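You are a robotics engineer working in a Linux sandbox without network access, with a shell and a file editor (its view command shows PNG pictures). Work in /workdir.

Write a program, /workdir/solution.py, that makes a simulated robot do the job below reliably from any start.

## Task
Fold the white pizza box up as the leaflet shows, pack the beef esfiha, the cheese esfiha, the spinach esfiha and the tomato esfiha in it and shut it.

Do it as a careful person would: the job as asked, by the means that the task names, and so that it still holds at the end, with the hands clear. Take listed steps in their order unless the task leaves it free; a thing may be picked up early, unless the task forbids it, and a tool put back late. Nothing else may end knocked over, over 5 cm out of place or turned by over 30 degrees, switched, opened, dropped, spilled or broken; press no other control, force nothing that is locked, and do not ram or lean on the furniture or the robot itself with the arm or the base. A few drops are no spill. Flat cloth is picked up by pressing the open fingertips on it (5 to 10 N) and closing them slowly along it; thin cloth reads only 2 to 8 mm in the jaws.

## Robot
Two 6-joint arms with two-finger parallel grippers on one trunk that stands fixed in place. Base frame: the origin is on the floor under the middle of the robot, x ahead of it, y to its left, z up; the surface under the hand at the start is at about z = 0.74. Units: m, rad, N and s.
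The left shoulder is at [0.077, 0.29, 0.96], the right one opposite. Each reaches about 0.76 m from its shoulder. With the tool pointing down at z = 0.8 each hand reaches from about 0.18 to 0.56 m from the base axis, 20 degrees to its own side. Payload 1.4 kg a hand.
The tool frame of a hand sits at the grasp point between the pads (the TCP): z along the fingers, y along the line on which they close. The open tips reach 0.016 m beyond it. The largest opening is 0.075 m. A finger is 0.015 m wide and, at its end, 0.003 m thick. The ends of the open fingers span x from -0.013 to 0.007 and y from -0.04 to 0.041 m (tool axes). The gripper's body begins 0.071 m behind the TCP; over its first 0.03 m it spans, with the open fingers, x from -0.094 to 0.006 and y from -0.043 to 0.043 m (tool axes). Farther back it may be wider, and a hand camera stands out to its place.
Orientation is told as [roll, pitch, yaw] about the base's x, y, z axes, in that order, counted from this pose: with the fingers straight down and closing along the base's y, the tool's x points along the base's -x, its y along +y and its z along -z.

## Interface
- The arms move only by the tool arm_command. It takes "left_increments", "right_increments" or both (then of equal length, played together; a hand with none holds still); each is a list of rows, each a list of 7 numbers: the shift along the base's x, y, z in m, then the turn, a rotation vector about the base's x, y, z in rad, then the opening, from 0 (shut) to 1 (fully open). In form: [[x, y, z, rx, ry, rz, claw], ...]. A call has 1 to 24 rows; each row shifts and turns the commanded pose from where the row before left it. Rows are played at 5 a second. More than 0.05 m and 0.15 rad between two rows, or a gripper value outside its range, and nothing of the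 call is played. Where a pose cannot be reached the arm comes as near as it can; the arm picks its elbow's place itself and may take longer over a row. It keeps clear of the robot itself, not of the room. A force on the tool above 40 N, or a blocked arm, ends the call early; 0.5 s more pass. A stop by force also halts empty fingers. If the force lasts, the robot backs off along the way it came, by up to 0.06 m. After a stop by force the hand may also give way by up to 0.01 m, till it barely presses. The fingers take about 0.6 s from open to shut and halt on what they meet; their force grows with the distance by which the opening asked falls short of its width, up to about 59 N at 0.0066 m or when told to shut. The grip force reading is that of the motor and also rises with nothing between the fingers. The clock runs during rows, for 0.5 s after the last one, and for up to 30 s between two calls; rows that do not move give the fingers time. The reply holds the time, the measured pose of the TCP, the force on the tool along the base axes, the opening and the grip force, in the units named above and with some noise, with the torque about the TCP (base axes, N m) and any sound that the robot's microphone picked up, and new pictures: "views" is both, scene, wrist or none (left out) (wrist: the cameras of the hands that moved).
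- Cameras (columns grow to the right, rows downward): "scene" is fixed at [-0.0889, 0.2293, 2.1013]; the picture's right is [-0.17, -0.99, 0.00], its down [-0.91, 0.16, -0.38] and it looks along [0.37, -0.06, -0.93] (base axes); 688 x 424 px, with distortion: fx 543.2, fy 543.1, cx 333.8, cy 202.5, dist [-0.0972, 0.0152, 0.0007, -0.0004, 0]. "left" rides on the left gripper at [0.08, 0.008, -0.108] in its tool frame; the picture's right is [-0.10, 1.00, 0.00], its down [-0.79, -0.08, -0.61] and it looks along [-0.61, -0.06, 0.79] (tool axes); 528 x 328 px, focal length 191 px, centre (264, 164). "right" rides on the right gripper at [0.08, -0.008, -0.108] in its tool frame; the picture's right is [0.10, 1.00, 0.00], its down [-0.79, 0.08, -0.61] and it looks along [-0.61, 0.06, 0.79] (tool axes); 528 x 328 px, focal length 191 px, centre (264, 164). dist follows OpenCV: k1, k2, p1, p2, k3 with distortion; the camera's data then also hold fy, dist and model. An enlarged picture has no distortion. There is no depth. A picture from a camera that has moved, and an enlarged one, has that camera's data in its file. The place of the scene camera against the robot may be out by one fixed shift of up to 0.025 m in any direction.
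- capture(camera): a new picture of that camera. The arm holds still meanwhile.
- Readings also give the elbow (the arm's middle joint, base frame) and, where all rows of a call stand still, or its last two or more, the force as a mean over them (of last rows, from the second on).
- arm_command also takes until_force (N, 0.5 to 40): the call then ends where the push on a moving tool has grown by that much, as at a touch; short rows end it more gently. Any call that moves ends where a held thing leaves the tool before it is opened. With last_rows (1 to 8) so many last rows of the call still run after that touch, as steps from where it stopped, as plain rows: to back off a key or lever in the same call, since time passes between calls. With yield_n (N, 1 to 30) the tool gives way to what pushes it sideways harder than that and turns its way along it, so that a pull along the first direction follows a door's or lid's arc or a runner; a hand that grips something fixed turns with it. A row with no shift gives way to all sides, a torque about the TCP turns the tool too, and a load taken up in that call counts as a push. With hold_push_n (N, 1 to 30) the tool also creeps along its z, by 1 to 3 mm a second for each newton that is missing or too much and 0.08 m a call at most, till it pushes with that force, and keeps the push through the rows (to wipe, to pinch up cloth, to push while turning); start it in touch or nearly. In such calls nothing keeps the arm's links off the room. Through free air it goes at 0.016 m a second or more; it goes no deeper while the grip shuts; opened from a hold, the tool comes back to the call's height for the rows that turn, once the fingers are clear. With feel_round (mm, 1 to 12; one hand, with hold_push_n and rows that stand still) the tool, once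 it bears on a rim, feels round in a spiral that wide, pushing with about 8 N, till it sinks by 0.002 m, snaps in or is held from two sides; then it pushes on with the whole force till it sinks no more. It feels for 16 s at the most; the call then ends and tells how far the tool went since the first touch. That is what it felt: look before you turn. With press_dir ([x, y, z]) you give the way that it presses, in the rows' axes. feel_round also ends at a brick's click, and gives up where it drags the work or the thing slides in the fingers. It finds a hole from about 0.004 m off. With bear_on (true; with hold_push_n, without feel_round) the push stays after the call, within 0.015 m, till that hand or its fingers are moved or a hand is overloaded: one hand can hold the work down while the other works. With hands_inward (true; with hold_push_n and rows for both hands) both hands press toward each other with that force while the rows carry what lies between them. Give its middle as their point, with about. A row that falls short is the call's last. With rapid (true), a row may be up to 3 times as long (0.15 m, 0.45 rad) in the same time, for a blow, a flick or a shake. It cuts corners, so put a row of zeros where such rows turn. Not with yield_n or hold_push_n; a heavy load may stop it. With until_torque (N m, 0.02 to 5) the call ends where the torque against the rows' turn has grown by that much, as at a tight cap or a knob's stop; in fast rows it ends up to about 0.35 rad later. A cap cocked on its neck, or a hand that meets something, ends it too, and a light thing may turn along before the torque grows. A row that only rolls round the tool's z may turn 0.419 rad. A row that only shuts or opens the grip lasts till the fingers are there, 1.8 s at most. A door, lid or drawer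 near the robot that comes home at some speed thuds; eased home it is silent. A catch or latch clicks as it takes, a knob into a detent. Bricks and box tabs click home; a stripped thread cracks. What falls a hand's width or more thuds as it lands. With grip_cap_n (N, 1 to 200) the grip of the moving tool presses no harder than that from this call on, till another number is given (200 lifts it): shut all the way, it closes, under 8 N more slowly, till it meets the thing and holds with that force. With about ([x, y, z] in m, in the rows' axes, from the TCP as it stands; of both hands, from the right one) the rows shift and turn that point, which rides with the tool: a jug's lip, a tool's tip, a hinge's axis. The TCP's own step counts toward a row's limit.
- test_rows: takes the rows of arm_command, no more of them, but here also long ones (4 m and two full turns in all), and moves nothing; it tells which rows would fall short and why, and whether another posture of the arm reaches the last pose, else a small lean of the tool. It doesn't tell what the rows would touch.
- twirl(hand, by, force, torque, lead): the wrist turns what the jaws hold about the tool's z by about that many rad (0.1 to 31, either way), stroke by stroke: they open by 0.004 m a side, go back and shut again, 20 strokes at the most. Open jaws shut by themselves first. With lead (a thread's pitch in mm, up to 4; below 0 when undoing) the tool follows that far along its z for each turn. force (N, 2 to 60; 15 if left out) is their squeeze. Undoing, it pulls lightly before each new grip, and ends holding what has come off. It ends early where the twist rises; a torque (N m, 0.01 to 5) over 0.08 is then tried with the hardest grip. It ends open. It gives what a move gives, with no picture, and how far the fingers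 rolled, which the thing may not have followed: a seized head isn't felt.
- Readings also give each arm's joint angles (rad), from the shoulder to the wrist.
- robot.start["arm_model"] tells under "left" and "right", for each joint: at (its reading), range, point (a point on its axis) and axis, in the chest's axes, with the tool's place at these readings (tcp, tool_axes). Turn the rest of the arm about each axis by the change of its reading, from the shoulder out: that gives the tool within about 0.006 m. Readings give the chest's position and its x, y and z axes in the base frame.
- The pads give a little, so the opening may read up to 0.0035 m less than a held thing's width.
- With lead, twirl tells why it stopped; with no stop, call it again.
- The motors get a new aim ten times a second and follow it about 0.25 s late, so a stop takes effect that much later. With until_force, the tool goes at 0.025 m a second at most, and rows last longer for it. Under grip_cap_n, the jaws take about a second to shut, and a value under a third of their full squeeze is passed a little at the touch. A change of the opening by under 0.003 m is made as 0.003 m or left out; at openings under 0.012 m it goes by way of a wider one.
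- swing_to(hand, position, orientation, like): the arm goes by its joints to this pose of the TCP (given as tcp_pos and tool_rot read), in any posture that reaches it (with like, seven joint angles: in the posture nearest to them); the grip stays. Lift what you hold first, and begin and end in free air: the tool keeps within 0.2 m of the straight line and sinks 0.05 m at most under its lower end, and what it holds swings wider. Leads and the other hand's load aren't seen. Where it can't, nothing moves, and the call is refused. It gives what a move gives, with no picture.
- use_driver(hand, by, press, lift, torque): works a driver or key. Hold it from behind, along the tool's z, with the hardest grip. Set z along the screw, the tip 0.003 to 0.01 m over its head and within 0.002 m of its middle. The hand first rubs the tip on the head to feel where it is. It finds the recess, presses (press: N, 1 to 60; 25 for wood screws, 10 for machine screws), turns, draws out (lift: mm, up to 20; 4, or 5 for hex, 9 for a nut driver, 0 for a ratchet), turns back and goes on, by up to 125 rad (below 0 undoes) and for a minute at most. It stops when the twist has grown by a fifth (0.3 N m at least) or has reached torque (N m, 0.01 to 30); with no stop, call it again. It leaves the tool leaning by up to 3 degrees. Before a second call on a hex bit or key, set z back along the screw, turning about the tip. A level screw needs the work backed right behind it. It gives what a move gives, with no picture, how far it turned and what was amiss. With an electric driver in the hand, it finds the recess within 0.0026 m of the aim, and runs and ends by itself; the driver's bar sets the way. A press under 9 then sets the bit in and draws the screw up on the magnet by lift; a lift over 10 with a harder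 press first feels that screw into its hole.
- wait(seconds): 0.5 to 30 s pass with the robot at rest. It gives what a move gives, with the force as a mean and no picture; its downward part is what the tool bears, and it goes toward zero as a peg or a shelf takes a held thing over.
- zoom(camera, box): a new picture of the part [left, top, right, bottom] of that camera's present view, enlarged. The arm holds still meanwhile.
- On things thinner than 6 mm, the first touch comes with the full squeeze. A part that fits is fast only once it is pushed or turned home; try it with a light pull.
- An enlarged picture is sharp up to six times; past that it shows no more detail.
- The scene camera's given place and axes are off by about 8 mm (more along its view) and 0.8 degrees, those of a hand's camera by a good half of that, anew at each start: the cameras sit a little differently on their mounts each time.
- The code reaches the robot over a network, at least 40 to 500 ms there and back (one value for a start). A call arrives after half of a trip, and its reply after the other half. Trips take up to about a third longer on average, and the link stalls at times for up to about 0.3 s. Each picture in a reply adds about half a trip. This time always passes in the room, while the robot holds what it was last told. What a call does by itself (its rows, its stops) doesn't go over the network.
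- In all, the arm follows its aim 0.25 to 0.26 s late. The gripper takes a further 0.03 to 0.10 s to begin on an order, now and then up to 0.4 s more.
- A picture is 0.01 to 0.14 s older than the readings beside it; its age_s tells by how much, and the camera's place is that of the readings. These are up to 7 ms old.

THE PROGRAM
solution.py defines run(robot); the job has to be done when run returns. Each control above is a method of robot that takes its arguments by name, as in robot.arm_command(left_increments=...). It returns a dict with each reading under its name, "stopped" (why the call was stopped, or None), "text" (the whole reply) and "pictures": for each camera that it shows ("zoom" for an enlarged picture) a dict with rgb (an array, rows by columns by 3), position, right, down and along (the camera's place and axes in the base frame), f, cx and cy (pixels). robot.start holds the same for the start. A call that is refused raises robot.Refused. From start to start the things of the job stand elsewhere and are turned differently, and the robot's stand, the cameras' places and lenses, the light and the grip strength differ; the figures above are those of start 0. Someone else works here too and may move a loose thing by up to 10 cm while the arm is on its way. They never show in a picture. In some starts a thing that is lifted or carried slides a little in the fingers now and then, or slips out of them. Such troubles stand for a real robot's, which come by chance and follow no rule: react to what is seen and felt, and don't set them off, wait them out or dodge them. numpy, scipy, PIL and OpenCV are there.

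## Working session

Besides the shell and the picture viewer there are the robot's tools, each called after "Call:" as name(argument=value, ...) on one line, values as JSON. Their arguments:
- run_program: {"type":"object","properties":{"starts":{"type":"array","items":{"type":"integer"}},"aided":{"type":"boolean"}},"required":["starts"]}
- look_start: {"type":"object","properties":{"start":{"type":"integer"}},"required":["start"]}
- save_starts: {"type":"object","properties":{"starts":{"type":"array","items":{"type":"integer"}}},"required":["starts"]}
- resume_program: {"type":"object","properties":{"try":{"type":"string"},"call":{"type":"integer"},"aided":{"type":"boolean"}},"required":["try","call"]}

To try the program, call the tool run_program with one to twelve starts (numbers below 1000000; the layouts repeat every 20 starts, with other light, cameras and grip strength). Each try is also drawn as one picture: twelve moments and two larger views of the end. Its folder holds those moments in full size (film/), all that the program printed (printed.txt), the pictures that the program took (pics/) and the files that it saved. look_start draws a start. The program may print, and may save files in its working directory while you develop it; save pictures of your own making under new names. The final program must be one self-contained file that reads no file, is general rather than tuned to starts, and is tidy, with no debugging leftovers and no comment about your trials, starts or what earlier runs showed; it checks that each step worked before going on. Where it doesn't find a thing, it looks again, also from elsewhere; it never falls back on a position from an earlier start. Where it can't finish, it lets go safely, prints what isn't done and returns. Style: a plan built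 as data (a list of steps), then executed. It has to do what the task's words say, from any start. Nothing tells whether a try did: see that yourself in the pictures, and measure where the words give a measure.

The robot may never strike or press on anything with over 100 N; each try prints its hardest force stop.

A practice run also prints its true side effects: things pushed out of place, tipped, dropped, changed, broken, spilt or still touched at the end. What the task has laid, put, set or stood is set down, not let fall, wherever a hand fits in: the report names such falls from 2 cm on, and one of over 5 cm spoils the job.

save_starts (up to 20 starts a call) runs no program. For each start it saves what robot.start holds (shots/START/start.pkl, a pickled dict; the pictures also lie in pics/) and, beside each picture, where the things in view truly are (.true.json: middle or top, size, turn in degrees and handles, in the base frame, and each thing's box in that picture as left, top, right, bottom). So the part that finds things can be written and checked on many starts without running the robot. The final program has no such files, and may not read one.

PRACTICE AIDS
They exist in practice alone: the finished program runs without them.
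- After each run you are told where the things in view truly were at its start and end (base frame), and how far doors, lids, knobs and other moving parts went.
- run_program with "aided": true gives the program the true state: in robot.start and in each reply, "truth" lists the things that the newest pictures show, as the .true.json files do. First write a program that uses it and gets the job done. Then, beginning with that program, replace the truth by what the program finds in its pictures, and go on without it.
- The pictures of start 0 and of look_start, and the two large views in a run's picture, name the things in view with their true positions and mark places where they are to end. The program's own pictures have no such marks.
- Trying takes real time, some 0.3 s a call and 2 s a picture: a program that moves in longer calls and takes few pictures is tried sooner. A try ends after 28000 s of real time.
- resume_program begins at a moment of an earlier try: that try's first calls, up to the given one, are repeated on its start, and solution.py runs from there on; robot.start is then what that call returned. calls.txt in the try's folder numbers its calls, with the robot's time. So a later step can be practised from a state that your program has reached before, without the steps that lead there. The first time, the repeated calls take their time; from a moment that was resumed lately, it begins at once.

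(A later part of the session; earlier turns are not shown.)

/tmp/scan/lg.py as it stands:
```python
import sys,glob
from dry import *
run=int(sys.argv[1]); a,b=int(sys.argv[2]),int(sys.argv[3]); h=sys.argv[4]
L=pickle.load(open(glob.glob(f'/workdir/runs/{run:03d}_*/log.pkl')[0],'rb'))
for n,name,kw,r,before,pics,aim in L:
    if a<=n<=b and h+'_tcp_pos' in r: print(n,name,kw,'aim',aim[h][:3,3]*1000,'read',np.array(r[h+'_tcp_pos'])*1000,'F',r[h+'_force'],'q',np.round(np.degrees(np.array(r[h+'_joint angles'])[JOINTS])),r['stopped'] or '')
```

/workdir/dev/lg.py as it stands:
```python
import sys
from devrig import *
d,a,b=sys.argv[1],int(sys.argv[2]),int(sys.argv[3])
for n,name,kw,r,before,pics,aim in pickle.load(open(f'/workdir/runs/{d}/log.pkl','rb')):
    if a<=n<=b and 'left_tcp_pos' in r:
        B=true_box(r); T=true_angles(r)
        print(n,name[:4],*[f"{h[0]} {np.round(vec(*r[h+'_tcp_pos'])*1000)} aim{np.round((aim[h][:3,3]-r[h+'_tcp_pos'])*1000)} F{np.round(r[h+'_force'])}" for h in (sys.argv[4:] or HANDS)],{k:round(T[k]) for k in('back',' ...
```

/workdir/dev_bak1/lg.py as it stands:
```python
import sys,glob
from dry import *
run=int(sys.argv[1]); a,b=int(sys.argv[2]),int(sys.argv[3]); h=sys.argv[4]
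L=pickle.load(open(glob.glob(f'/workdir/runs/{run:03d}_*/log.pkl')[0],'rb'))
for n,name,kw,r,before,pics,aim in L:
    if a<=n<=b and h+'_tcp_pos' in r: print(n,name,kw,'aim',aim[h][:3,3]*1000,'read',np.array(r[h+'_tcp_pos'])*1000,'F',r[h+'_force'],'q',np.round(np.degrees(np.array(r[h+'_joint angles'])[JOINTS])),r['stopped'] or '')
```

View /tmp/a.png

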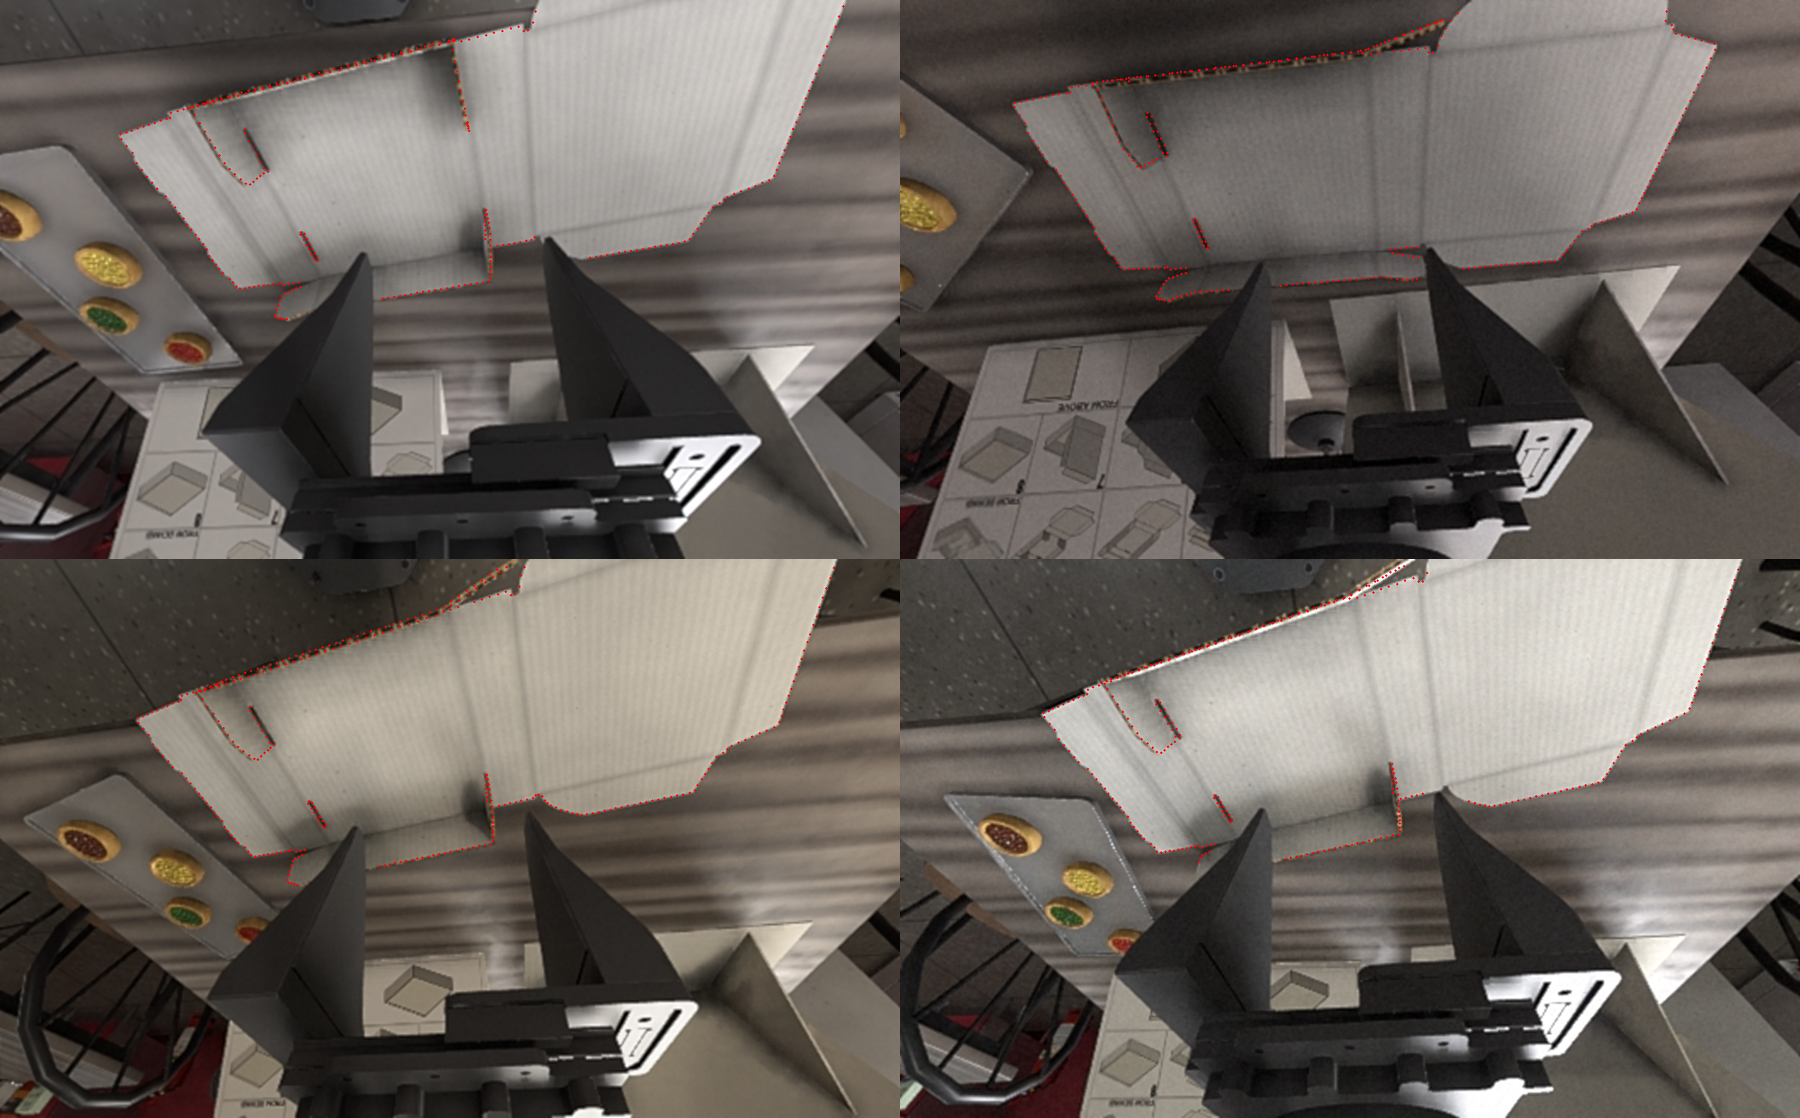

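```bash
cd /workdir/runs; for d in 076_start20 076_start23 076_start37 076_start38 073_start2 073_start12; do echo "--- $d"; grep -A9 -m1 -E "== fold in the far front ear" $d/brief.txt | cut -c1-130; done; echo; grep -E "MOVED.*esfi" 07[36]_start*/brief.txt | cut -c1-100
```

```text
--- 076_start20
== fold in the far front ear 0.9 @158 414s
158 plan ('left', [0.88, 30.0], array([  0.,   0.,  20., 164.]), array([ -50. , -176.6])) 
170 pinched l [  88.5 -126.9   28.1] F [-3.  2.  0.] 2.0 fearF=6 [-4.5  1.4  0.6]
MOVED 172 white pizza [31.  5.  0.]
182 box [404. 258.  -8.] [-3.   2.4  0.8] fearF=80(-5)
== fold in the far front ear 0.4 @182 503s
182 plan ('left', [0.51, 30.0], array([  0., -12.,   5., 164.]), array([ -59.6, -171.6])) 
194 pinched l [ 59.  -98.6  30.6] F [1. 0. 1.] 2.0  [-3.4  2.5  0.7]
204 box [408. 259.  -9.] [-4.8  2.4  0.4] fearF=89(+0)
== fold in the near front ear 0.4 @204 575s
--- 076_start23
== fold in the far front ear 1.6 @189 528s
189 plan ('left', [1.62, 30.0], array([  0.,   0.,  20., 164.]), array([ -58.2, -170.8])) 
202 pinched l [  90.8 -126.6   27.6] F [ 2. -2.  0.] 1.9 fearF=6 [4.4 5.9 1.1]
MOVED 204 white pizza [33.  7.  1.]
MOVED 206 white pizza [-14.   6.  -1.]
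213 box [388. 138.  -6.] [2.9 6.8 1.4] fearF=78(-4)
== fold in the far front ear 0.3 @213 621s
213 plan ('left', [0.53, 30.0], array([  0., -12., -10., 158.]), array([  -3.8, -171.4])) 
225 pinched l [  63.8 -108.2   32. ] F [-3.  2.  0.] 2.2 fearF=64 back=0 [3.7 6.8 1.2]
235 box [387. 139.  -6.] [1.2 5.8 1.2] fearF=90(+0)
--- 076_start37
== fold in the far front ear 0.9 @154 410s
154 plan ('left', [0.92, 22.3], array([  0.,   0.,  20., 164.]), array([2.3, 5. ])) 
167 pinched l [  87.9 -127.    25.4] F [ 0. -1.  1.] 1.9 fearF=7 [-8.1 -2.3 -0.5]
MOVED 169 white pizza [10. 19.  0.]
180 box [354. 185. -14.] [-7.1 -3.1 -0.4] sideF=81(+0) fearF=76(+1)
== fold in the far front ear 0.3 @180 506s
180 plan ('left', [0.59, 27.84], array([  0., -12., -10., 164.]), array([  -4.6, -172.4])) 
191 pinched l [  64.  -107.9   32.8] F [-3.  1.  2.] 2.2 fearF=66 [-7.  -2.  -0.3]
202 box [354. 188. -15.] [-9.7 -2.  -0.5] fearF=89(+1)
== fold in the near front ear 1.7 @202 592s
--- 076_start38
== fold in the far front ear 1.5 @153 368s
153 plan ('left', [1.47, 10.68], array([  0.,   0.,  20., 164.]), array([ -55.4, -169.2])) 
165 pinched l [  87.1 -127.2   26.8] F [ 2. -2.  0.] 2.0 fearF=8 [ 8.9 -1.3 -0.3]
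MOVED 167 white pizza [37. -1.  0.]
177 box [403. 128. -10.] [ 8.6 -1.4 -0.3] fearF=78(-4)
== fold in the far front ear 0.4 @177 446s
177 plan ('left', [0.51, 28.15], array([  0., -12., -10., 164.]), array([ -59.4, -171.3])) 
189 pinched l [  62.9 -107.8   31.2] F [-4.  2.  0.] 2.0 fearF=64 [10.5 -2.1 -0.5]
200 box [408. 130. -12.] [ 6.6 -2.1 -0.4] fearF=88(+0)
== fold in the near front ear 0.3 @200 527s
--- 073_start2
== fold in the far front ear 0.9 @161 377s
161 plan ('left', [0.95, 30.0], array([  0.,   0.,  20., 164.]), array([   1.7, -176.7])) 
173 pinched l [  87.2 -127.3   26.7] F [ 1. -0. -0.] 2.2 fearF=8 [14.3 -1.9 -0.2]
MOVED 175 white pizza [20.  2.  0.]
184 box [393. 170. -13.] [14.6 -1.3 -0.2] fearF=84(+0)
== fold in the near front ear 0.4 @184 480s
184 plan ('left', [0.41, 30.0], array([  0., -12.,   5., 164.]), array([  59.4, -172.2])) 
197 pinched l [ -97.3 -127.4   28.2] F [ 1. -1. -0.] 2.0 fearN=-9 front=0 sideN=89 [13.  -1.  -0.3]
208 box [389. 170. -12.] [13.8 -1.  -0.2] fearN=89(-1)
== fold in the far front ear 0.4 @208 562s
--- 073_start12
== fold in the far front ear 30.0 @245 697s
245 plan (0.0, 'left', 'sideN', array([1., 0., 0.])) 
251 pinched l [-93.5   0.6  24.6] F [-0. -0.  1.] 2.3 sideN=90 bearN=90 front=0 [ 1.8 -5.  -0.7]
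MOVED 252 white pizza [-115.  -55.    0.]
257 box [349. 174.   0.] [-0.5 -1.9 -0.9] sideN=87(+0)
257 plan ('left', [0.88, 30.0], array([  0.,   0.,  20., 164.]), array([   1.6, -176.9])) 
269 pinched l [  90.4 -125.9   28.4] F [-3.  1. -1.] 2.1 fearF=7 [ 3.3 -3.2 -1. ]
MOVED 271 white pizza [44. 13.  0.]
280 box [400. 182. -17.] [ 2.1 -2.5 -0.7] fearF=77(+0)
== fold in the far front ear 0.3 @280 825s

073_start1/brief.txt:MOVED 590 beef esfiha [ -2. -22.   0.]
073_start1/brief.txt:MOVED 590 cheese esfi [  2. -21.   0.]
073_start1/brief.txt:MOVED 590 tomato esfi [  3. -25.   0.]
073_start1/brief.txt:MOVED 593 beef esfiha [-1. 15.  0.]
073_start1/brief.txt:MOVED 593 cheese esfi [-2. 13.  0.]
073_start1/brief.txt:MOVED 593 tomato esfi [-2. 15.  0.]
073_start1/brief.txt:MOVED 614 beef esfiha [  1. -33.   0.]
073_start1/brief.txt:MOVED 614 cheese esfi [  2. -25.   0.]
073_start1/brief.txt:MOVED 614 tomato esfi [  3. -30.   0.]
073_start1/brief.txt:MOVED 617 beef esfiha [-2. 16.  0.]
073_start1/brief.txt:MOVED 617 cheese esfi [-3. 15.  0.]
073_start1/brief.txt:MOVED 617 tomato esfi [-2. 15.  0.]
073_start1/brief.txt:MOVED 620 beef esfiha [ -4. -14.   0.]
073_start1/brief.txt:MOVED 620 cheese esfi [ -2. -13.   0.]
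073_start1/brief.txt:MOVED 620 tomato esfi [ -2. -15.   0.]
073_start1/brief.txt:MOVED 627 esfiha tray [  2. -18.   0.]
073_start1/brief.txt:MOVED 638 beef esfiha [-13. -20.   0.]
073_start1/brief.txt:MOVED 638 cheese esfi [  1. -18.   0.]
073_start1/brief.txt:MOVED 638 tomato esfi [  5. -31.   0.]
073_start1/brief.txt:MOVED 648 beef esfiha [ -3. -29.   7.]
073_start1/brief.txt:MOVED 648 cheese esfi [ -1. -28.   3.]
073_start1/brief.txt:MOVED 648 tomato esfi [ -1. -28.   3.]
073_start1/brief.txt:MOVED 652 beef esfiha [-15. -24.  -1.]
073_start1/brief.txt:MOVED 652 cheese esfi [ -8. -23.  -1.]
073_start1/brief.txt:MOVED 652 tomato esfi [ -5. -33.  -1.]
073_start1/brief.txt:MOVED 658 beef esfiha [33.  1.  0.]
073_start1/brief.txt:MOVED 658 cheese esfi [25. -1.  0.]
073_start1/brief.txt:MOVED 658 tomato esfi [21.  7.  0.]
073_start1/brief.txt:MOVED 662 beef esfiha [ 63. -88.   0.]
073_start1/brief.txt:MOVED 662 cheese esfi [ 63. -86.   0.]
073_start1/brief.txt:MOVED 662 tomato esfi [ 65. -87.   0.]
073_start1/brief.txt:MOVED 663 beef esfiha [ 19. -92.   0.]
073_start1/brief.txt:MOVED 663 cheese esfi [ 10. -92.   0.]
073_start1/brief.txt:MOVED 663 tomato esfi [  6. -83.   0.]
073_start10/brief.txt:MOVED 579 cheese esfi [-28.  -9.   0.]
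073_start11/brief.txt:MOVED 552 beef esfiha [-4. 41.  0.]
073_start11/brief.txt:MOVED 721 beef esfiha [ 6. 37.  0.]
073_start11/brief.txt:MOVED 721 cheese esfi [17. 38.  0.]
073_start11/brief.txt:MOVED 721 tomato esfi [18. 26.  0.]
073_start11/brief.txt:MOVED 728 beef esfiha [16. -4.  0.]
073_start11/brief.txt:MOVED 728 cheese esfi [12. -5.  0.]
073_start11/brief.txt:MOVED 732 beef esfiha [-14.  21.   0.]
073_start11/brief.txt:MOVED 732 cheese esfi [-6. 20.  0.]
073_start11/brief.txt:MOVED 732 tomato esfi [-5. 14.  0.]
073_start11/brief.txt:MOVED 745 beef esfiha [ -5. -20.   0.]
073_start11/brief.txt:MOVED 745 cheese esfi [ -7. -20.  -1.]
073_start11/brief.txt:MOVED 745 tomato esfi [ -8. -18.  -1.]
073_start12/brief.txt:MOVED 711 beef esfiha [  1. -12.   0.]
073_start12/brief.txt:MOVED 715 beef esfiha [-7. 23.  0.]
073_start12/brief.txt:MOVED 715 tomato esfi [-5. 21.  0.]
073_start2/brief.txt:MOVED 639 beef esfiha [  2. -18.   0.]
073_start2/brief.txt:MOVED 639 cheese esfi [  0. -18.   0.]
073_start2/brief.txt:MOVED 639 tomato esfi [  1. -17.   0.]
073_start2/brief.txt:MOVED 645 beef esfiha [-6. 30.  0.]
073_start2/brief.txt:MOVED 645 cheese esfi [-4. 29.  0.]
073_start2/brief.txt:MOVED 645 tomato esfi [-5. 29.  0.]
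073_start2/brief.txt:MOVED 653 tomato esfi [  1. -12.   0.]
073_start2/brief.txt:MOVED 669 beef esfiha [-11. -74.  -1.]
073_start2/brief.txt:MOVED 669 cheese esfi [-11. -74.   0.]
073_start2/brief.txt:MOVED 669 tomato esfi [-11. -73.   0.]
073_start2/brief.txt:MOVED 685 beef esfiha [ -7. -34.   1.]
073_start2/brief.txt:MOVED 685 cheese esfi [-21. -32.   1.]
073_start2/brief.txt:MOVED 685 tomato esfi [-20. -18.   0.]
073_start2/brief.txt:MOVED 685 esfiha tray [  0. -16.   0.]
073_start2/brief.txt:MOVED 700 beef esfiha [10. 63.  0.]
073_start2/brief.txt:MOVED 700 cheese esfi [12. 62.  0.]
073_start2/brief.txt:MOVED 700 tomato esfi [12. 61.  0.]
073_start4/brief.txt:MOVED 608 tomato esfi [  3. -47.   0.]
073_start4/brief.txt:MOVED 671 beef esfiha [  3. -17.   0.]
073_start4/brief.txt:MOVED 671 cheese esfi [  0. -17.   0.]
073_start4/brief.txt:MOVED 671 tomato esfi [  1. -16.   0.]
073_start4/brief.txt:MOVED 677 beef esfiha [-5. 36.  1.]
073_start4/brief.txt:MOVED 677 cheese esfi [-3. 35.  1.]
073_start4/brief.txt:MOVED 677 tomato esfi [-3. 31.  1.]
073_start4/brief.txt:MOVED 685 beef esfiha [  0. -21.   0.]
073_start4/brief.txt:MOVED 685 cheese esfi [ -1. -20.   0.]
073_start4/brief.txt:MOVED 685 tomato esfi [  0. -21.   0.]
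073_start4/brief.txt:MOVED 686 beef esfiha [  7. -15.   0.]
073_start4/brief.txt:MOVED 686 cheese esfi [  7. -15.   0.]
073_start4/brief.txt:MOVED 686 tomato esfi [  6. -16.   0.]
073_start4/brief.txt:MOVED 692 beef esfiha [  2. -17.   0.]
073_start4/brief.txt:MOVED 692 cheese esfi [ -1. -19.   0.]
073_start4/brief.txt:MOVED 692 tomato esfi [ -3. -14.   0.]
073_start4/brief.txt:MOVED 696 beef esfiha [-147. -111.    0.]
073_start4/brief.txt:MOVED 696 cheese esfi [-241.  -47.    0.]
073_start4/brief.txt:MOVED 696 tomato esfi [-181.   44.    1.]
073_start4/brief.txt:MOVED 702 beef esfiha [ 35. -11.   0.]
073_start4/brief.txt:MOVED 702 cheese esfi [ 50. -39.   0.]
073_start4/brief.txt:MOVED 702 tomato esfi [ 22. -54.   0.]
073_start5/brief.txt:MOVED 526 beef esfiha [-15. -49.   0.]
073_start9/brief.txt:MOVED 605 cheese esfi [ -2. -18.   0.]
073_start9/brief.txt:MOVED 605 tomato esfi [ -2. -17.   0.]
073_start9/brief.txt:MOVED 611 tomato esfi [-3. 29.  0.]
073_start9/brief.txt:MOVED 617 cheese esfi [-8. 18.  0.]
073_start9/brief.txt:MOVED 619 cheese esfi [47. 11.  0.]
073_start9/brief.txt:MOVED 619 tomato esfi [ 50. -32.   0.]
073_start9/brief.txt:MOVED 627 beef esfiha [-10.  10.   0.]
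073_start9/brief.txt:MOVED 629 beef esfiha [ 1. 15.  0.]
073_start9/brief.txt:MOVED 629 cheese esfi [-2. 13.  0.]
073_start9/brief.txt:MOVED 629 tomato esfi [-3. 15.  0.]
076_start23/brief.txt:MOVED 596 tomato esfi [30. 45.  0.]
076_start23/brief.txt:MOVED 597 tomato esfi [ -6. -17.   1.]
076_start23/brief.txt:MOVED 631 beef esfiha [-40.  12.   1.]
076_start23/brief.txt:MOVED 631 cheese esfi [-20.   9.   1.]
076_start23/brief.txt:MOVED 631 tomato esfi [-24. -10.   1.]
```

```bash
cd /workdir/dev; for a in "073_start10 577 581" "073_start11 550 554" "073_start4 606 610" "073_start5 524 528" "076_start23 593 597"; do echo $a; python3 lg.py $a right | cut -c1-90; done; grep -E "^(57[5-9]|58[0-4]) " ../runs/073_start10/trace.txt | cut -c1-100; python3 lg.py 076_start20 170 176 | cut -c1-150; python3 lg.py 076_start38 165 170 | cut -c1-150
```

```text
073_start10 577 581
577 wait r [ 465. -192.  875.] aim[ 1. -0. -0.] F[-2. -1. -0.] {'lid': 9} 
579 arm_ r [ 471. -175.  814.] aim[-0. -0. -0.] F[-0. -1. -1.] {'lid': 9} 
580 wait r [ 471. -175.  814.] aim[-0. -0. -0.] F[-0.  0. -1.] {'lid': 9} 
073_start11 550 554
550 wait r [ 410. -243.  874.] aim[1. 1. 1.] F[-3. -1. -1.] {'lid': 17} 
552 arm_ r [ 412. -235.  816.] aim[-1.  0.  0.] F[ 2. -0. -1.] {'lid': 17} 
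553 wait r [ 412. -235.  816.] aim[-1.  0.  0.] F[ 2.  1. -2.] {'lid': 17} 
073_start4 606 610
606 wait r [ 378. -144.  819.] aim[ 1.  0. -1.] F[0. 0. 1.] {'lid': 9} 
608 arm_ r [ 379. -142.  765.] aim[-1. -1. -1.] F[-1.  0.  1.] {'lid': 9} 
609 arm_ r [ 380. -142.  764.] aim[-1. -1. -1.] F[-1.  0.  2.] {'lid': 9} 
610 arm_ r [ 379. -142.  766.] aim[-1. -1.  1.] F[-2. -1.  0.] {'lid': 9} 
073_start5 524 528
525 arm_ r [ 559. -126.  819.] aim[ 0. -0. -1.] F[-7. -2.  0.] {'lid': 9} 
526 wait r [ 559. -126.  819.] aim[ 0. -0. -1.] F[-2. -2.  1.] {'lid': 9} 
528 arm_ r [ 539. -182.  816.] aim[ 0. -0.  2.] F[ 2.  0. -0.] {'lid': 9} 
076_start23 593 597
593 arm_ r [ 421. -265.  821.] aim[ 1.  0. -1.] F[ 1.  1. -0.] {'lid': 9} 
594 wait r [ 421. -265.  821.] aim[ 1.  0. -1.] F[-0.  0.  0.] {'lid': 9} 
596 arm_ r [ 420. -265.  774.] aim[ 2. -3. -9.] F[-0. -2. 15.] {'lid': 9} 
597 arm_ r [ 418. -253.  775.] aim[  4. -15. -10.] F[ 0.  2. 16.] {'lid': 9} 
578 plan (array([32.,  0.,  0.]), 0.68) 
170 arm_ l [472. 121. 783.] aim[ 0. -1.  0.] F[-3.  2.  0.] r [323.  76. 764.] aim[-20. -27. -25.] F[-3. -3. 22.] {} 
171 arm_ l [451. 176. 785.] aim[16. 11. -0.] F[-3.  2. -0.] r [323.  76. 764.] aim[-20. -27. -25.] F[-3. -4. 22.] {'back': 0} 
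172 arm_ l [468. 174. 785.] aim[-2. 13. -0.] F[-2. -5.  2.] r [320.  88. 766.] aim[-18. -38. -26.] F[-0.  4. 10.] {'back': 1} 
173 wait l [469. 174. 785.] aim[-2. 13. -0.] F[-1. -5.  3.] r [320.  88. 766.] aim[-18. -38. -26.] F[-0.  2. 11.] {'back': 1} 
174 arm_ l [450. 148. 785.] aim[-8.  6. -0.] F[ 4. -4.  2.] r [320.  88. 766.] aim[-18. -38. -26.] F[-1.  3. 12.] {'back': 0} 
175 arm_ l [450. 148. 785.] aim[-8.  6. -0.] F[-6.  2.  1.] r [320.  88. 766.] aim[-18. -38. -26.] F[-2.  2. 13.] {'back': 0} 
176 arm_ l [444. 154. 834.] aim[ 0. -0.  1.] F[-4.  2.  0.] r [320.  88. 766.] aim[-18. -38. -26.] F[-1.  2. 12.] {'back': 0} 
165 arm_ l [452.  -1. 782.] aim[ 1. -0.  2.] F[ 2. -2.  0.] r [299. -46. 756.] aim[-20.  -9. -12.] F[-4. -0. 24.] {'back': 0} 
166 arm_ l [434.  52. 787.] aim[17. 15. -0.] F[-4.  1.  0.] r [299. -46. 756.] aim[-20.  -9. -12.] F[-3. -0. 22.] {'back': 1} 
167 arm_ l [456.  45. 785.] aim[-5. 21.  2.] F[-6. -4.  0.] r [300. -35. 756.] aim[-21. -20. -12.] F[-2.  2. 16.] {'back': 1} 
168 wait l [457.  46. 786.] aim[-6. 21.  1.] F[-2. -6.  2.] r [300. -35. 756.] aim[-21. -20. -12.] F[-2.  1. 16.] {'back': 1} 
169 arm_ l [437.  26. 786.] aim[-12.   8.   1.] F[ 6. -7.  3.] r [300. -34. 756.] aim[-22. -21. -12.] F[-0.  2. 16.] {'back': 1} 
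170 arm_ l [427.  34. 787.] aim[-2. -0.  0.] F[ 0. -1. -0.] r [300. -35. 756.] aim[-22. -21. -12.] F[-1.  2. 16.] {'back': 0} 
```

```bash
cd /workdir/dev; wc -l kin.py model.py vis.py world.py space.py find.py rig.py eyes.py job.py steps.py main.py devrig.py devlib.py; cat b.sh; cat steps.py eyes.py main.py
```

```text
   136 kin.py
    54 model.py
   268 vis.py
   167 world.py
   109 space.py
    73 find.py
   177 rig.py
   135 eyes.py
   561 job.py
   113 steps.py
    13 main.py
    86 devrig.py
    33 devlib.py
  1925 total
#!/bin/bash
cd /workdir/dev
cat kin.py model.py vis.py world.py space.py find.py rig.py eyes.py job.py steps.py devlib.py devrig.py "$@" | grep -vE '^from (devrig|kin|vis|model|job|devlib|world|rig|food|seq|space|find|eyes|steps) import' > ../solution.py
python3 -m py_compile ../solution.py
from job import *

# words: what the step is called. action, part: the method that does it. folds: the angles at which a try may leave them; the last is the aim.
# slack: how far short of its aim the first fold may stay. home: where the box best stands for the step (x, y, yaw). Angles are in degrees.
Step = namedtuple('Step', 'words action part folds slack home')
WALLS, LID = (.37, .13, -3), (.365, .1, 0)
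UPRIGHT = 0, 22, 45, 68, 110, 89
# Stages follow each other; the steps of one stage may go in any order.
PLAN = [
    [Step(f'raise the {words} side wall', 'raise_side', (name,), {name: UPRIGHT}, 6, WALLS) for words, name in (('far', 'sideF'), ('near', 'sideN'))],
    [Step(f'fold in the {words} ear', 'fold_ear', (name,), {name: UPRIGHT}, 5, WALLS)
     for words, name in (('far front', 'fearF'), ('far back', 'bearF'), ('near front', 'fearN'), ('near back', 'bearN'))],
    [Step('roll the front wall over the ears', 'roll_front', (),
          dict(inner=(0, 0, 1, 4, 28, 57, 70, 60, 98), top=(0, 0, 1, 20, 48, 52, 25, 60, 81), front=(0, 20, 43, 50, 52, 52, 52, 75, 90)), 14, WALLS)],
    [Step(f'fold in the {words} wing', 'crease_wing', (name,), {name: UPRIGHT}, 11, LID) for words, name in (('far', 'wingF'), ('near', 'wingN'))],
    [Step('raise the back wall and the lid', 'raise_lid', (), dict(back=(0, 12, 25, 35), lid=(0, 0, 2, 9)), 12, LID)],
    [Step('fold in the flap', 'crease_flap', (), dict(flap=(0, 0, 22, 45, 68, 68, 68), back=(10, 22, 30, 26, 14, 36, 26)), 12, LID)],
    [Step(f'pack the {name} esfiha', 'pack', (name,), {}, 0, LID) for name in FILLINGS],
    [Step('shut the lid', 'shut', (),
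          dict(lid=(9, 9, 15, 30, 45, 58, 78, 78, 94), back=(15, 35, 45, 47, 52, 58, 86, 86, 88), flap=(68, 68, 68, 68, 68, 72, 68, -7, 86)), 7, LID)],
]
EASY, MOST_TRIES = 1.7, 6


class Worker(Job):
    """Takes the steps of the plan: makes room for each, does it, and looks whether it is done."""

    def done(self, step, tries=0):
        if step.action == 'pack':
            return self.in_box(*step.part) and (step.part[0] in self.set_down or tries > 2)
        name, angles = next(iter(step.folds.items()))
        return self.world.angles[name] > angles[-1] - step.slack - min(3 * max(tries - 1, 0), 6)

    def cost(self, step, base):
        """How hard a step is with the box at this place."""
        here, self.world.base = self.world.base, base
        cost = next(getattr(self, step.action)(*step.part))
        self.world.base = here
        return cost

    def room(self, places):
        """How much room the card has at these places: to the stands, the robot, the table's edge and the tray."""
        card = card_cloud(np.eye(4), self.world.angles)[::17]
        pts = apply(places, card)
        x, high = pts[..., 0], card[:, 2] > .025
        room = [self.far - .008 - x.max(-1), x[..., high].min(-1, initial=1) - .18, np.minimum(x.mean(-1), places[..., 0, 3]) - self.near - .05]
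        if self.tray is not None:
            room.append((np.abs(apply(inv(self.tray), pts[..., ~high, :])[..., :2]) - TRAY).max(-1).min(-1) - .015)
        return np.min(room, 0)

    def make_room(self, step, cost):
        """Slides the box to a place where a step is easier, if there is one."""
        W = self.world
        g = grid(np.arange(.29, .54, .01), np.arange(.02, .3, .015), np.arange(-21, 22, 7))
        places = box_pose(g[:, 0], g[:, 1], g[:, 2] * DEG)
        g = (g - step.home) / (.03, .06, 12)
        odds = np.where(self.room(places) > 0, (g ** 2).sum(1), np.inf)
        best, least = (cost - .4, None), min(self.room(W.base), 0) - .003
        for _ in range(14):
            i = odds.argmin()
            if best[0] < EASY - .4 or odds[i] == np.inf:
                break
            odds += 3 * np.exp(-((g - g[i]) ** 2).sum(1) * 2)
            odds[i] = np.inf
            if self.room(W.base @ self.way_to(places[i])).min() > least:
                cost = self.cost(step, places[i])
                self.trace('place', None, None, (np.round(g[i] * (30, 60, 12) + vec(1000, 1000, 1) * step.home), round(cost, 1)))
                if cost < best[0]:
                    best = min(best, (cost + max(next(self.slide(places[i])) - 1.5, 0), places[i]), key=lambda place: place[0])
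        if best[1] is not None:
            self.do(self.slide(best[1]))
            self.survey()

    def do(self, action):
        if next(action) > HOPELESS / 2:
            raise Trouble('the hands cannot get at it')
        next(action, None)

    def attempt(self, step, cost):
        W = self.world
        before = {name: W.angles[name] for name in step.folds}
        try:
            if cost > EASY and self.standing():
                self.make_room(step, cost)
            self.do(getattr(self, step.action)(*step.part))
            W.doubt(**{name: (angles[-1], 7) for name, angles in step.folds.items()})
        except Trouble as trouble:
            print(f'While trying to {step.words}: {trouble}.')
            self.back_off()
            W.doubt(.01, 3, **{name: (None, 10) for name in step.folds})
        self.survey([before] + [dict(zip(step.folds, angles)) for angles in zip(*step.folds.values())], 24 * ('back' in step.folds))

    def prepare(self):
        self.find_blank()
        self.learn_arm('left')
        self.find_stands()
        self.learn_arm('right')
        self.find_tray()
        self.find_edge()

    def take(self, stage):
        tries = {step.words: 0 for step in stage}
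        while todo := [step for step in stage if not self.done(step, tries[step.words])]:
            costs = []
            while len(costs) < len(todo) and min(costs, default=np.inf) > EASY:
                costs.append(self.cost(todo[len(costs)], self.world.base))
            step = todo[np.round(costs, 1).argmin()]
            self.failures = tries[step.words]
            if self.failures == MOST_TRIES:
                raise Trouble(f'{MOST_TRIES} tries to {step.words} have failed')
            self.attempt(step, min(costs) + 2 * (self.failures == 3))
            tries[step.words] += 1
            self.failures = 0
from rig import *


class Eyes(Rig):
    """Finds things with the hands' cameras."""

    def look_from(self, h, at, distance, yaw, slant=0):
        """A view with the fingers pointing at a place from this far, as nearly at this slant as the arm can."""
        heading, g = self.heading(h, at), grid((-25, 0, 25), (0, 8, 16, 24, 32, 40), (-40, -20, 0, 20, 40), (1, .8, 1.25))
        T = placed(down(yaw + g[:, 0], g[:, 1], heading + g[:, 2]), np.outer(distance * g[:, 3], (-.12, 0, 1)), at)
        S = self.stance(h, T, WIDE)
        cost = ((g - (0, 0, 0, 1)) ** 2 / vec(60, np.inf, 90, .4) ** 2).sum(1) + 8 * (1 - T[:, :3, 2] @ down(yaw, slant, yaw)[:, 2])
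        cost += squeeze(S.own, .02) + squeeze(S.gap_to_things(self.cloud(), tips=-1, most=.02), .02)
        targets = {other(h): (PARK[other(h)], None), h: (T[cost.argmin()], WIDE)}
        try:
            self.travel(**targets)
        except Trouble:
            self.back_off()
            self.travel(**targets)
        return self.picture(h)

    def locate(self, view, places, guesses=()):
        """Fits the box where it is believed to be, failing that at other places, then with other guesses at its folds."""
        W = self.world
        best = W.fit([view], 2)
        if best.share < .72:
            _, pts, along, free = rim_points(W.base, W.angles, view.prior[:3, 3])
            view.T, before = view.prior, W.P.copy()
            starts = best_places(view, places, apply(inv(W.base), pts), along @ W.base[:3, :3], free, .016, 5)
            W.doubt(.015, 4)
            elsewhere = max((W.fit([view], 1, T) for T in starts), key=lambda fit: fit.score)
            if elsewhere.score > best.score + 6:
                best = elsewhere
            else:
                W.P = before
        for guess in guesses:
            fit = W.fit([view], int(best.share < .66), best.base, {**best.angles, **guess})
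            if fit.score > best.score + 2:
                best = fit
        self.trace('locate', None, None, (round(best.share, 2), round(best.score)))
        if best.share > .5 and best.score > 10:
            W.accept(best)
            return True
        return False

    def nearby(self):
        """Poses to which someone may have moved the box."""
        shifts = grid(*[np.arange(-.12, .121, .012)] * 2, np.arange(-32, 33, 4))
        return self.world.base @ pose(spin(UP, shifts[:, 2]), shifts * (1, 1, 0))

    def find_blank(self):
        W = self.world
        places = box_pose(*grid(np.arange(.15, .7, .015), np.arange(-.15, .45, .015), np.radians(np.arange(-48, 49, 4))).T)
        W.doubt(.05, 10)
        found = any(self.locate(W.view(h, self.last['pictures'][h]), places) for h in HANDS)
        for y, tilt in ((.3, 0), (.15, 25), (.35, 25)):
            if not found:
                self.travel(right=(PARK['right'], WIDE), left=(pose(down(0, tilt), (.3, y, 1.02)), WIDE))
                found = self.locate(self.picture('left'), places)
        if not found:
            raise Trouble('no pizza box is to be seen')
        self.far = card_cloud(W.base, W.angles)[:, 0].max() + .02

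    def learn_arm(self, h):
        """Looks at the flat blank in several postures, and at the fingertips, to learn where the hand truly is."""
        W, side = self.world, np.sign(self.world.chain[h].points[0][1])
        for v, distance, roll in ((.07, .15, 0), (0, .09, 65), (.04, .04, 20), (0, .1, -60), (.09, .1, -20)):
            at = apply(W.base, vec(0, v * side, 0))
            self.locate(self.look_from(h, at, distance, self.heading(h, at) + roll * side), self.nearby())
            if distance < .05:
                W.see_tips(h, self.call('zoom', camera=h, box=[170, 110, 358, 227])['pictures']['zoom'])

    def find_stands(self):
        W, views = self.world, []
        for v, yaw in ((.12, -80), (.05, 80), (.25, -70), (.15, 0)):
            views.append(self.look_from('left', apply(W.base, vec(0, v, 0)), .2, yaw))
            self.locate(views[-1], self.nearby())
            if len(views) > 1 and (far := foot_of_stands(views, card_cloud(W.base, W.angles))):
                self.far = far
                return
        raise Trouble('the free part of the table is not to be made out')

    def find_edge(self):
        """Looks ahead from close to the robot for the table's near edge."""
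        W, views = self.world, []
        for h, y in (('right', -.14), ('left', .44), ('left', .14)):
            self.travel(**{other(h): (PARK[other(h)], None), h: (pose(down(), (.245, y, .9)), WIDE)})
            views.append(self.picture(h))
        self.near = table_edge(views, np.r_[card_cloud(W.base, W.angles), self.others()], self.far)
        self.trace('table', None, None, (self.near, self.far))

    def food_in(self, view):
        found = find_food(view, self.far)
        self.food.update(found)
        return found

    def look_for_food(self, *names):
        """Looks at these esfihas where they were last seen, and then all over the table and into the box."""
        W, missing = self.world, set(names)
        last = [self.food[name] for name in names if name in self.food]
        looks = [('right', np.mean(last, 0), .2 if len(names) > 1 else .13, 80)] if last else []
        looks += [('right', vec(self.far - .2, y, TABLE), .22, yaw) for y, yaw in ((-.2, 80), (-.08, 80), (-.28, 60), (-.15, 0))] + [('left', W.base[:3, 3], .2, 0)]
        for h, at, distance, yaw in looks:
            view = self.look_from(h, at, distance, yaw)
            missing -= set(self.food_in(view))
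            if not missing:
                return view
        raise Trouble('no ' + ' or '.join(sorted(missing)) + ' esfiha is to be seen')

    def find_tray(self):
        for _ in range(2):
            view = self.look_for_food(*FILLINGS)
        self.tray = find_tray(view, np.array(list(self.food.values())))
        self.trace('food', None, None, None)

    def survey(self, guesses=(), slant=0):
        """Sees where the box stands and how it is folded: from above, or aslant to see how high the lid is."""
        W = self.world
        W.doubt(.004, 1.2)
        at = apply(W.base, vec(0, .12, .06)) if slant else card_cloud(W.base, W.angles).mean(0) * (1, 1, 0) + UP * TABLE
        for h, distance, yaw in (('left', .2, 0), ('left', .17, -60), ('right', .17, 60), ('left', .24, 50)):
            view = self.look_from(h, at, distance, yaw, slant)
            if self.locate(view, self.nearby(), guesses):
                return self.food_in(view)
        raise Trouble('the box is not to be seen')

    def see(self, h):
        """Checks from close by that the box is where it was, and sets the hand right against it."""
        W = self.world
        W.doubt(.001, .2)
        fit = W.fit([self.picture(h)], 1)
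        self.trace('see', None, None, (round(fit.share, 2), round(fit.score)))
        if fit.share < .4:
            raise Trouble('the box is not where it was')
        W.accept(fit)


def run(robot):
    worker, stages = Worker(robot), list(PLAN)
    try:
        worker.prepare()
        while stages:
            worker.take(stages[0])
            stages.pop(0)
        print('The box is folded, packed and shut.')
    except Trouble as trouble:
        worker.back_off()
        print(f'Stopped: {trouble}. Not done:', '; '.join(step.words for stage in stages for step in stage if not worker.done(step)))
```

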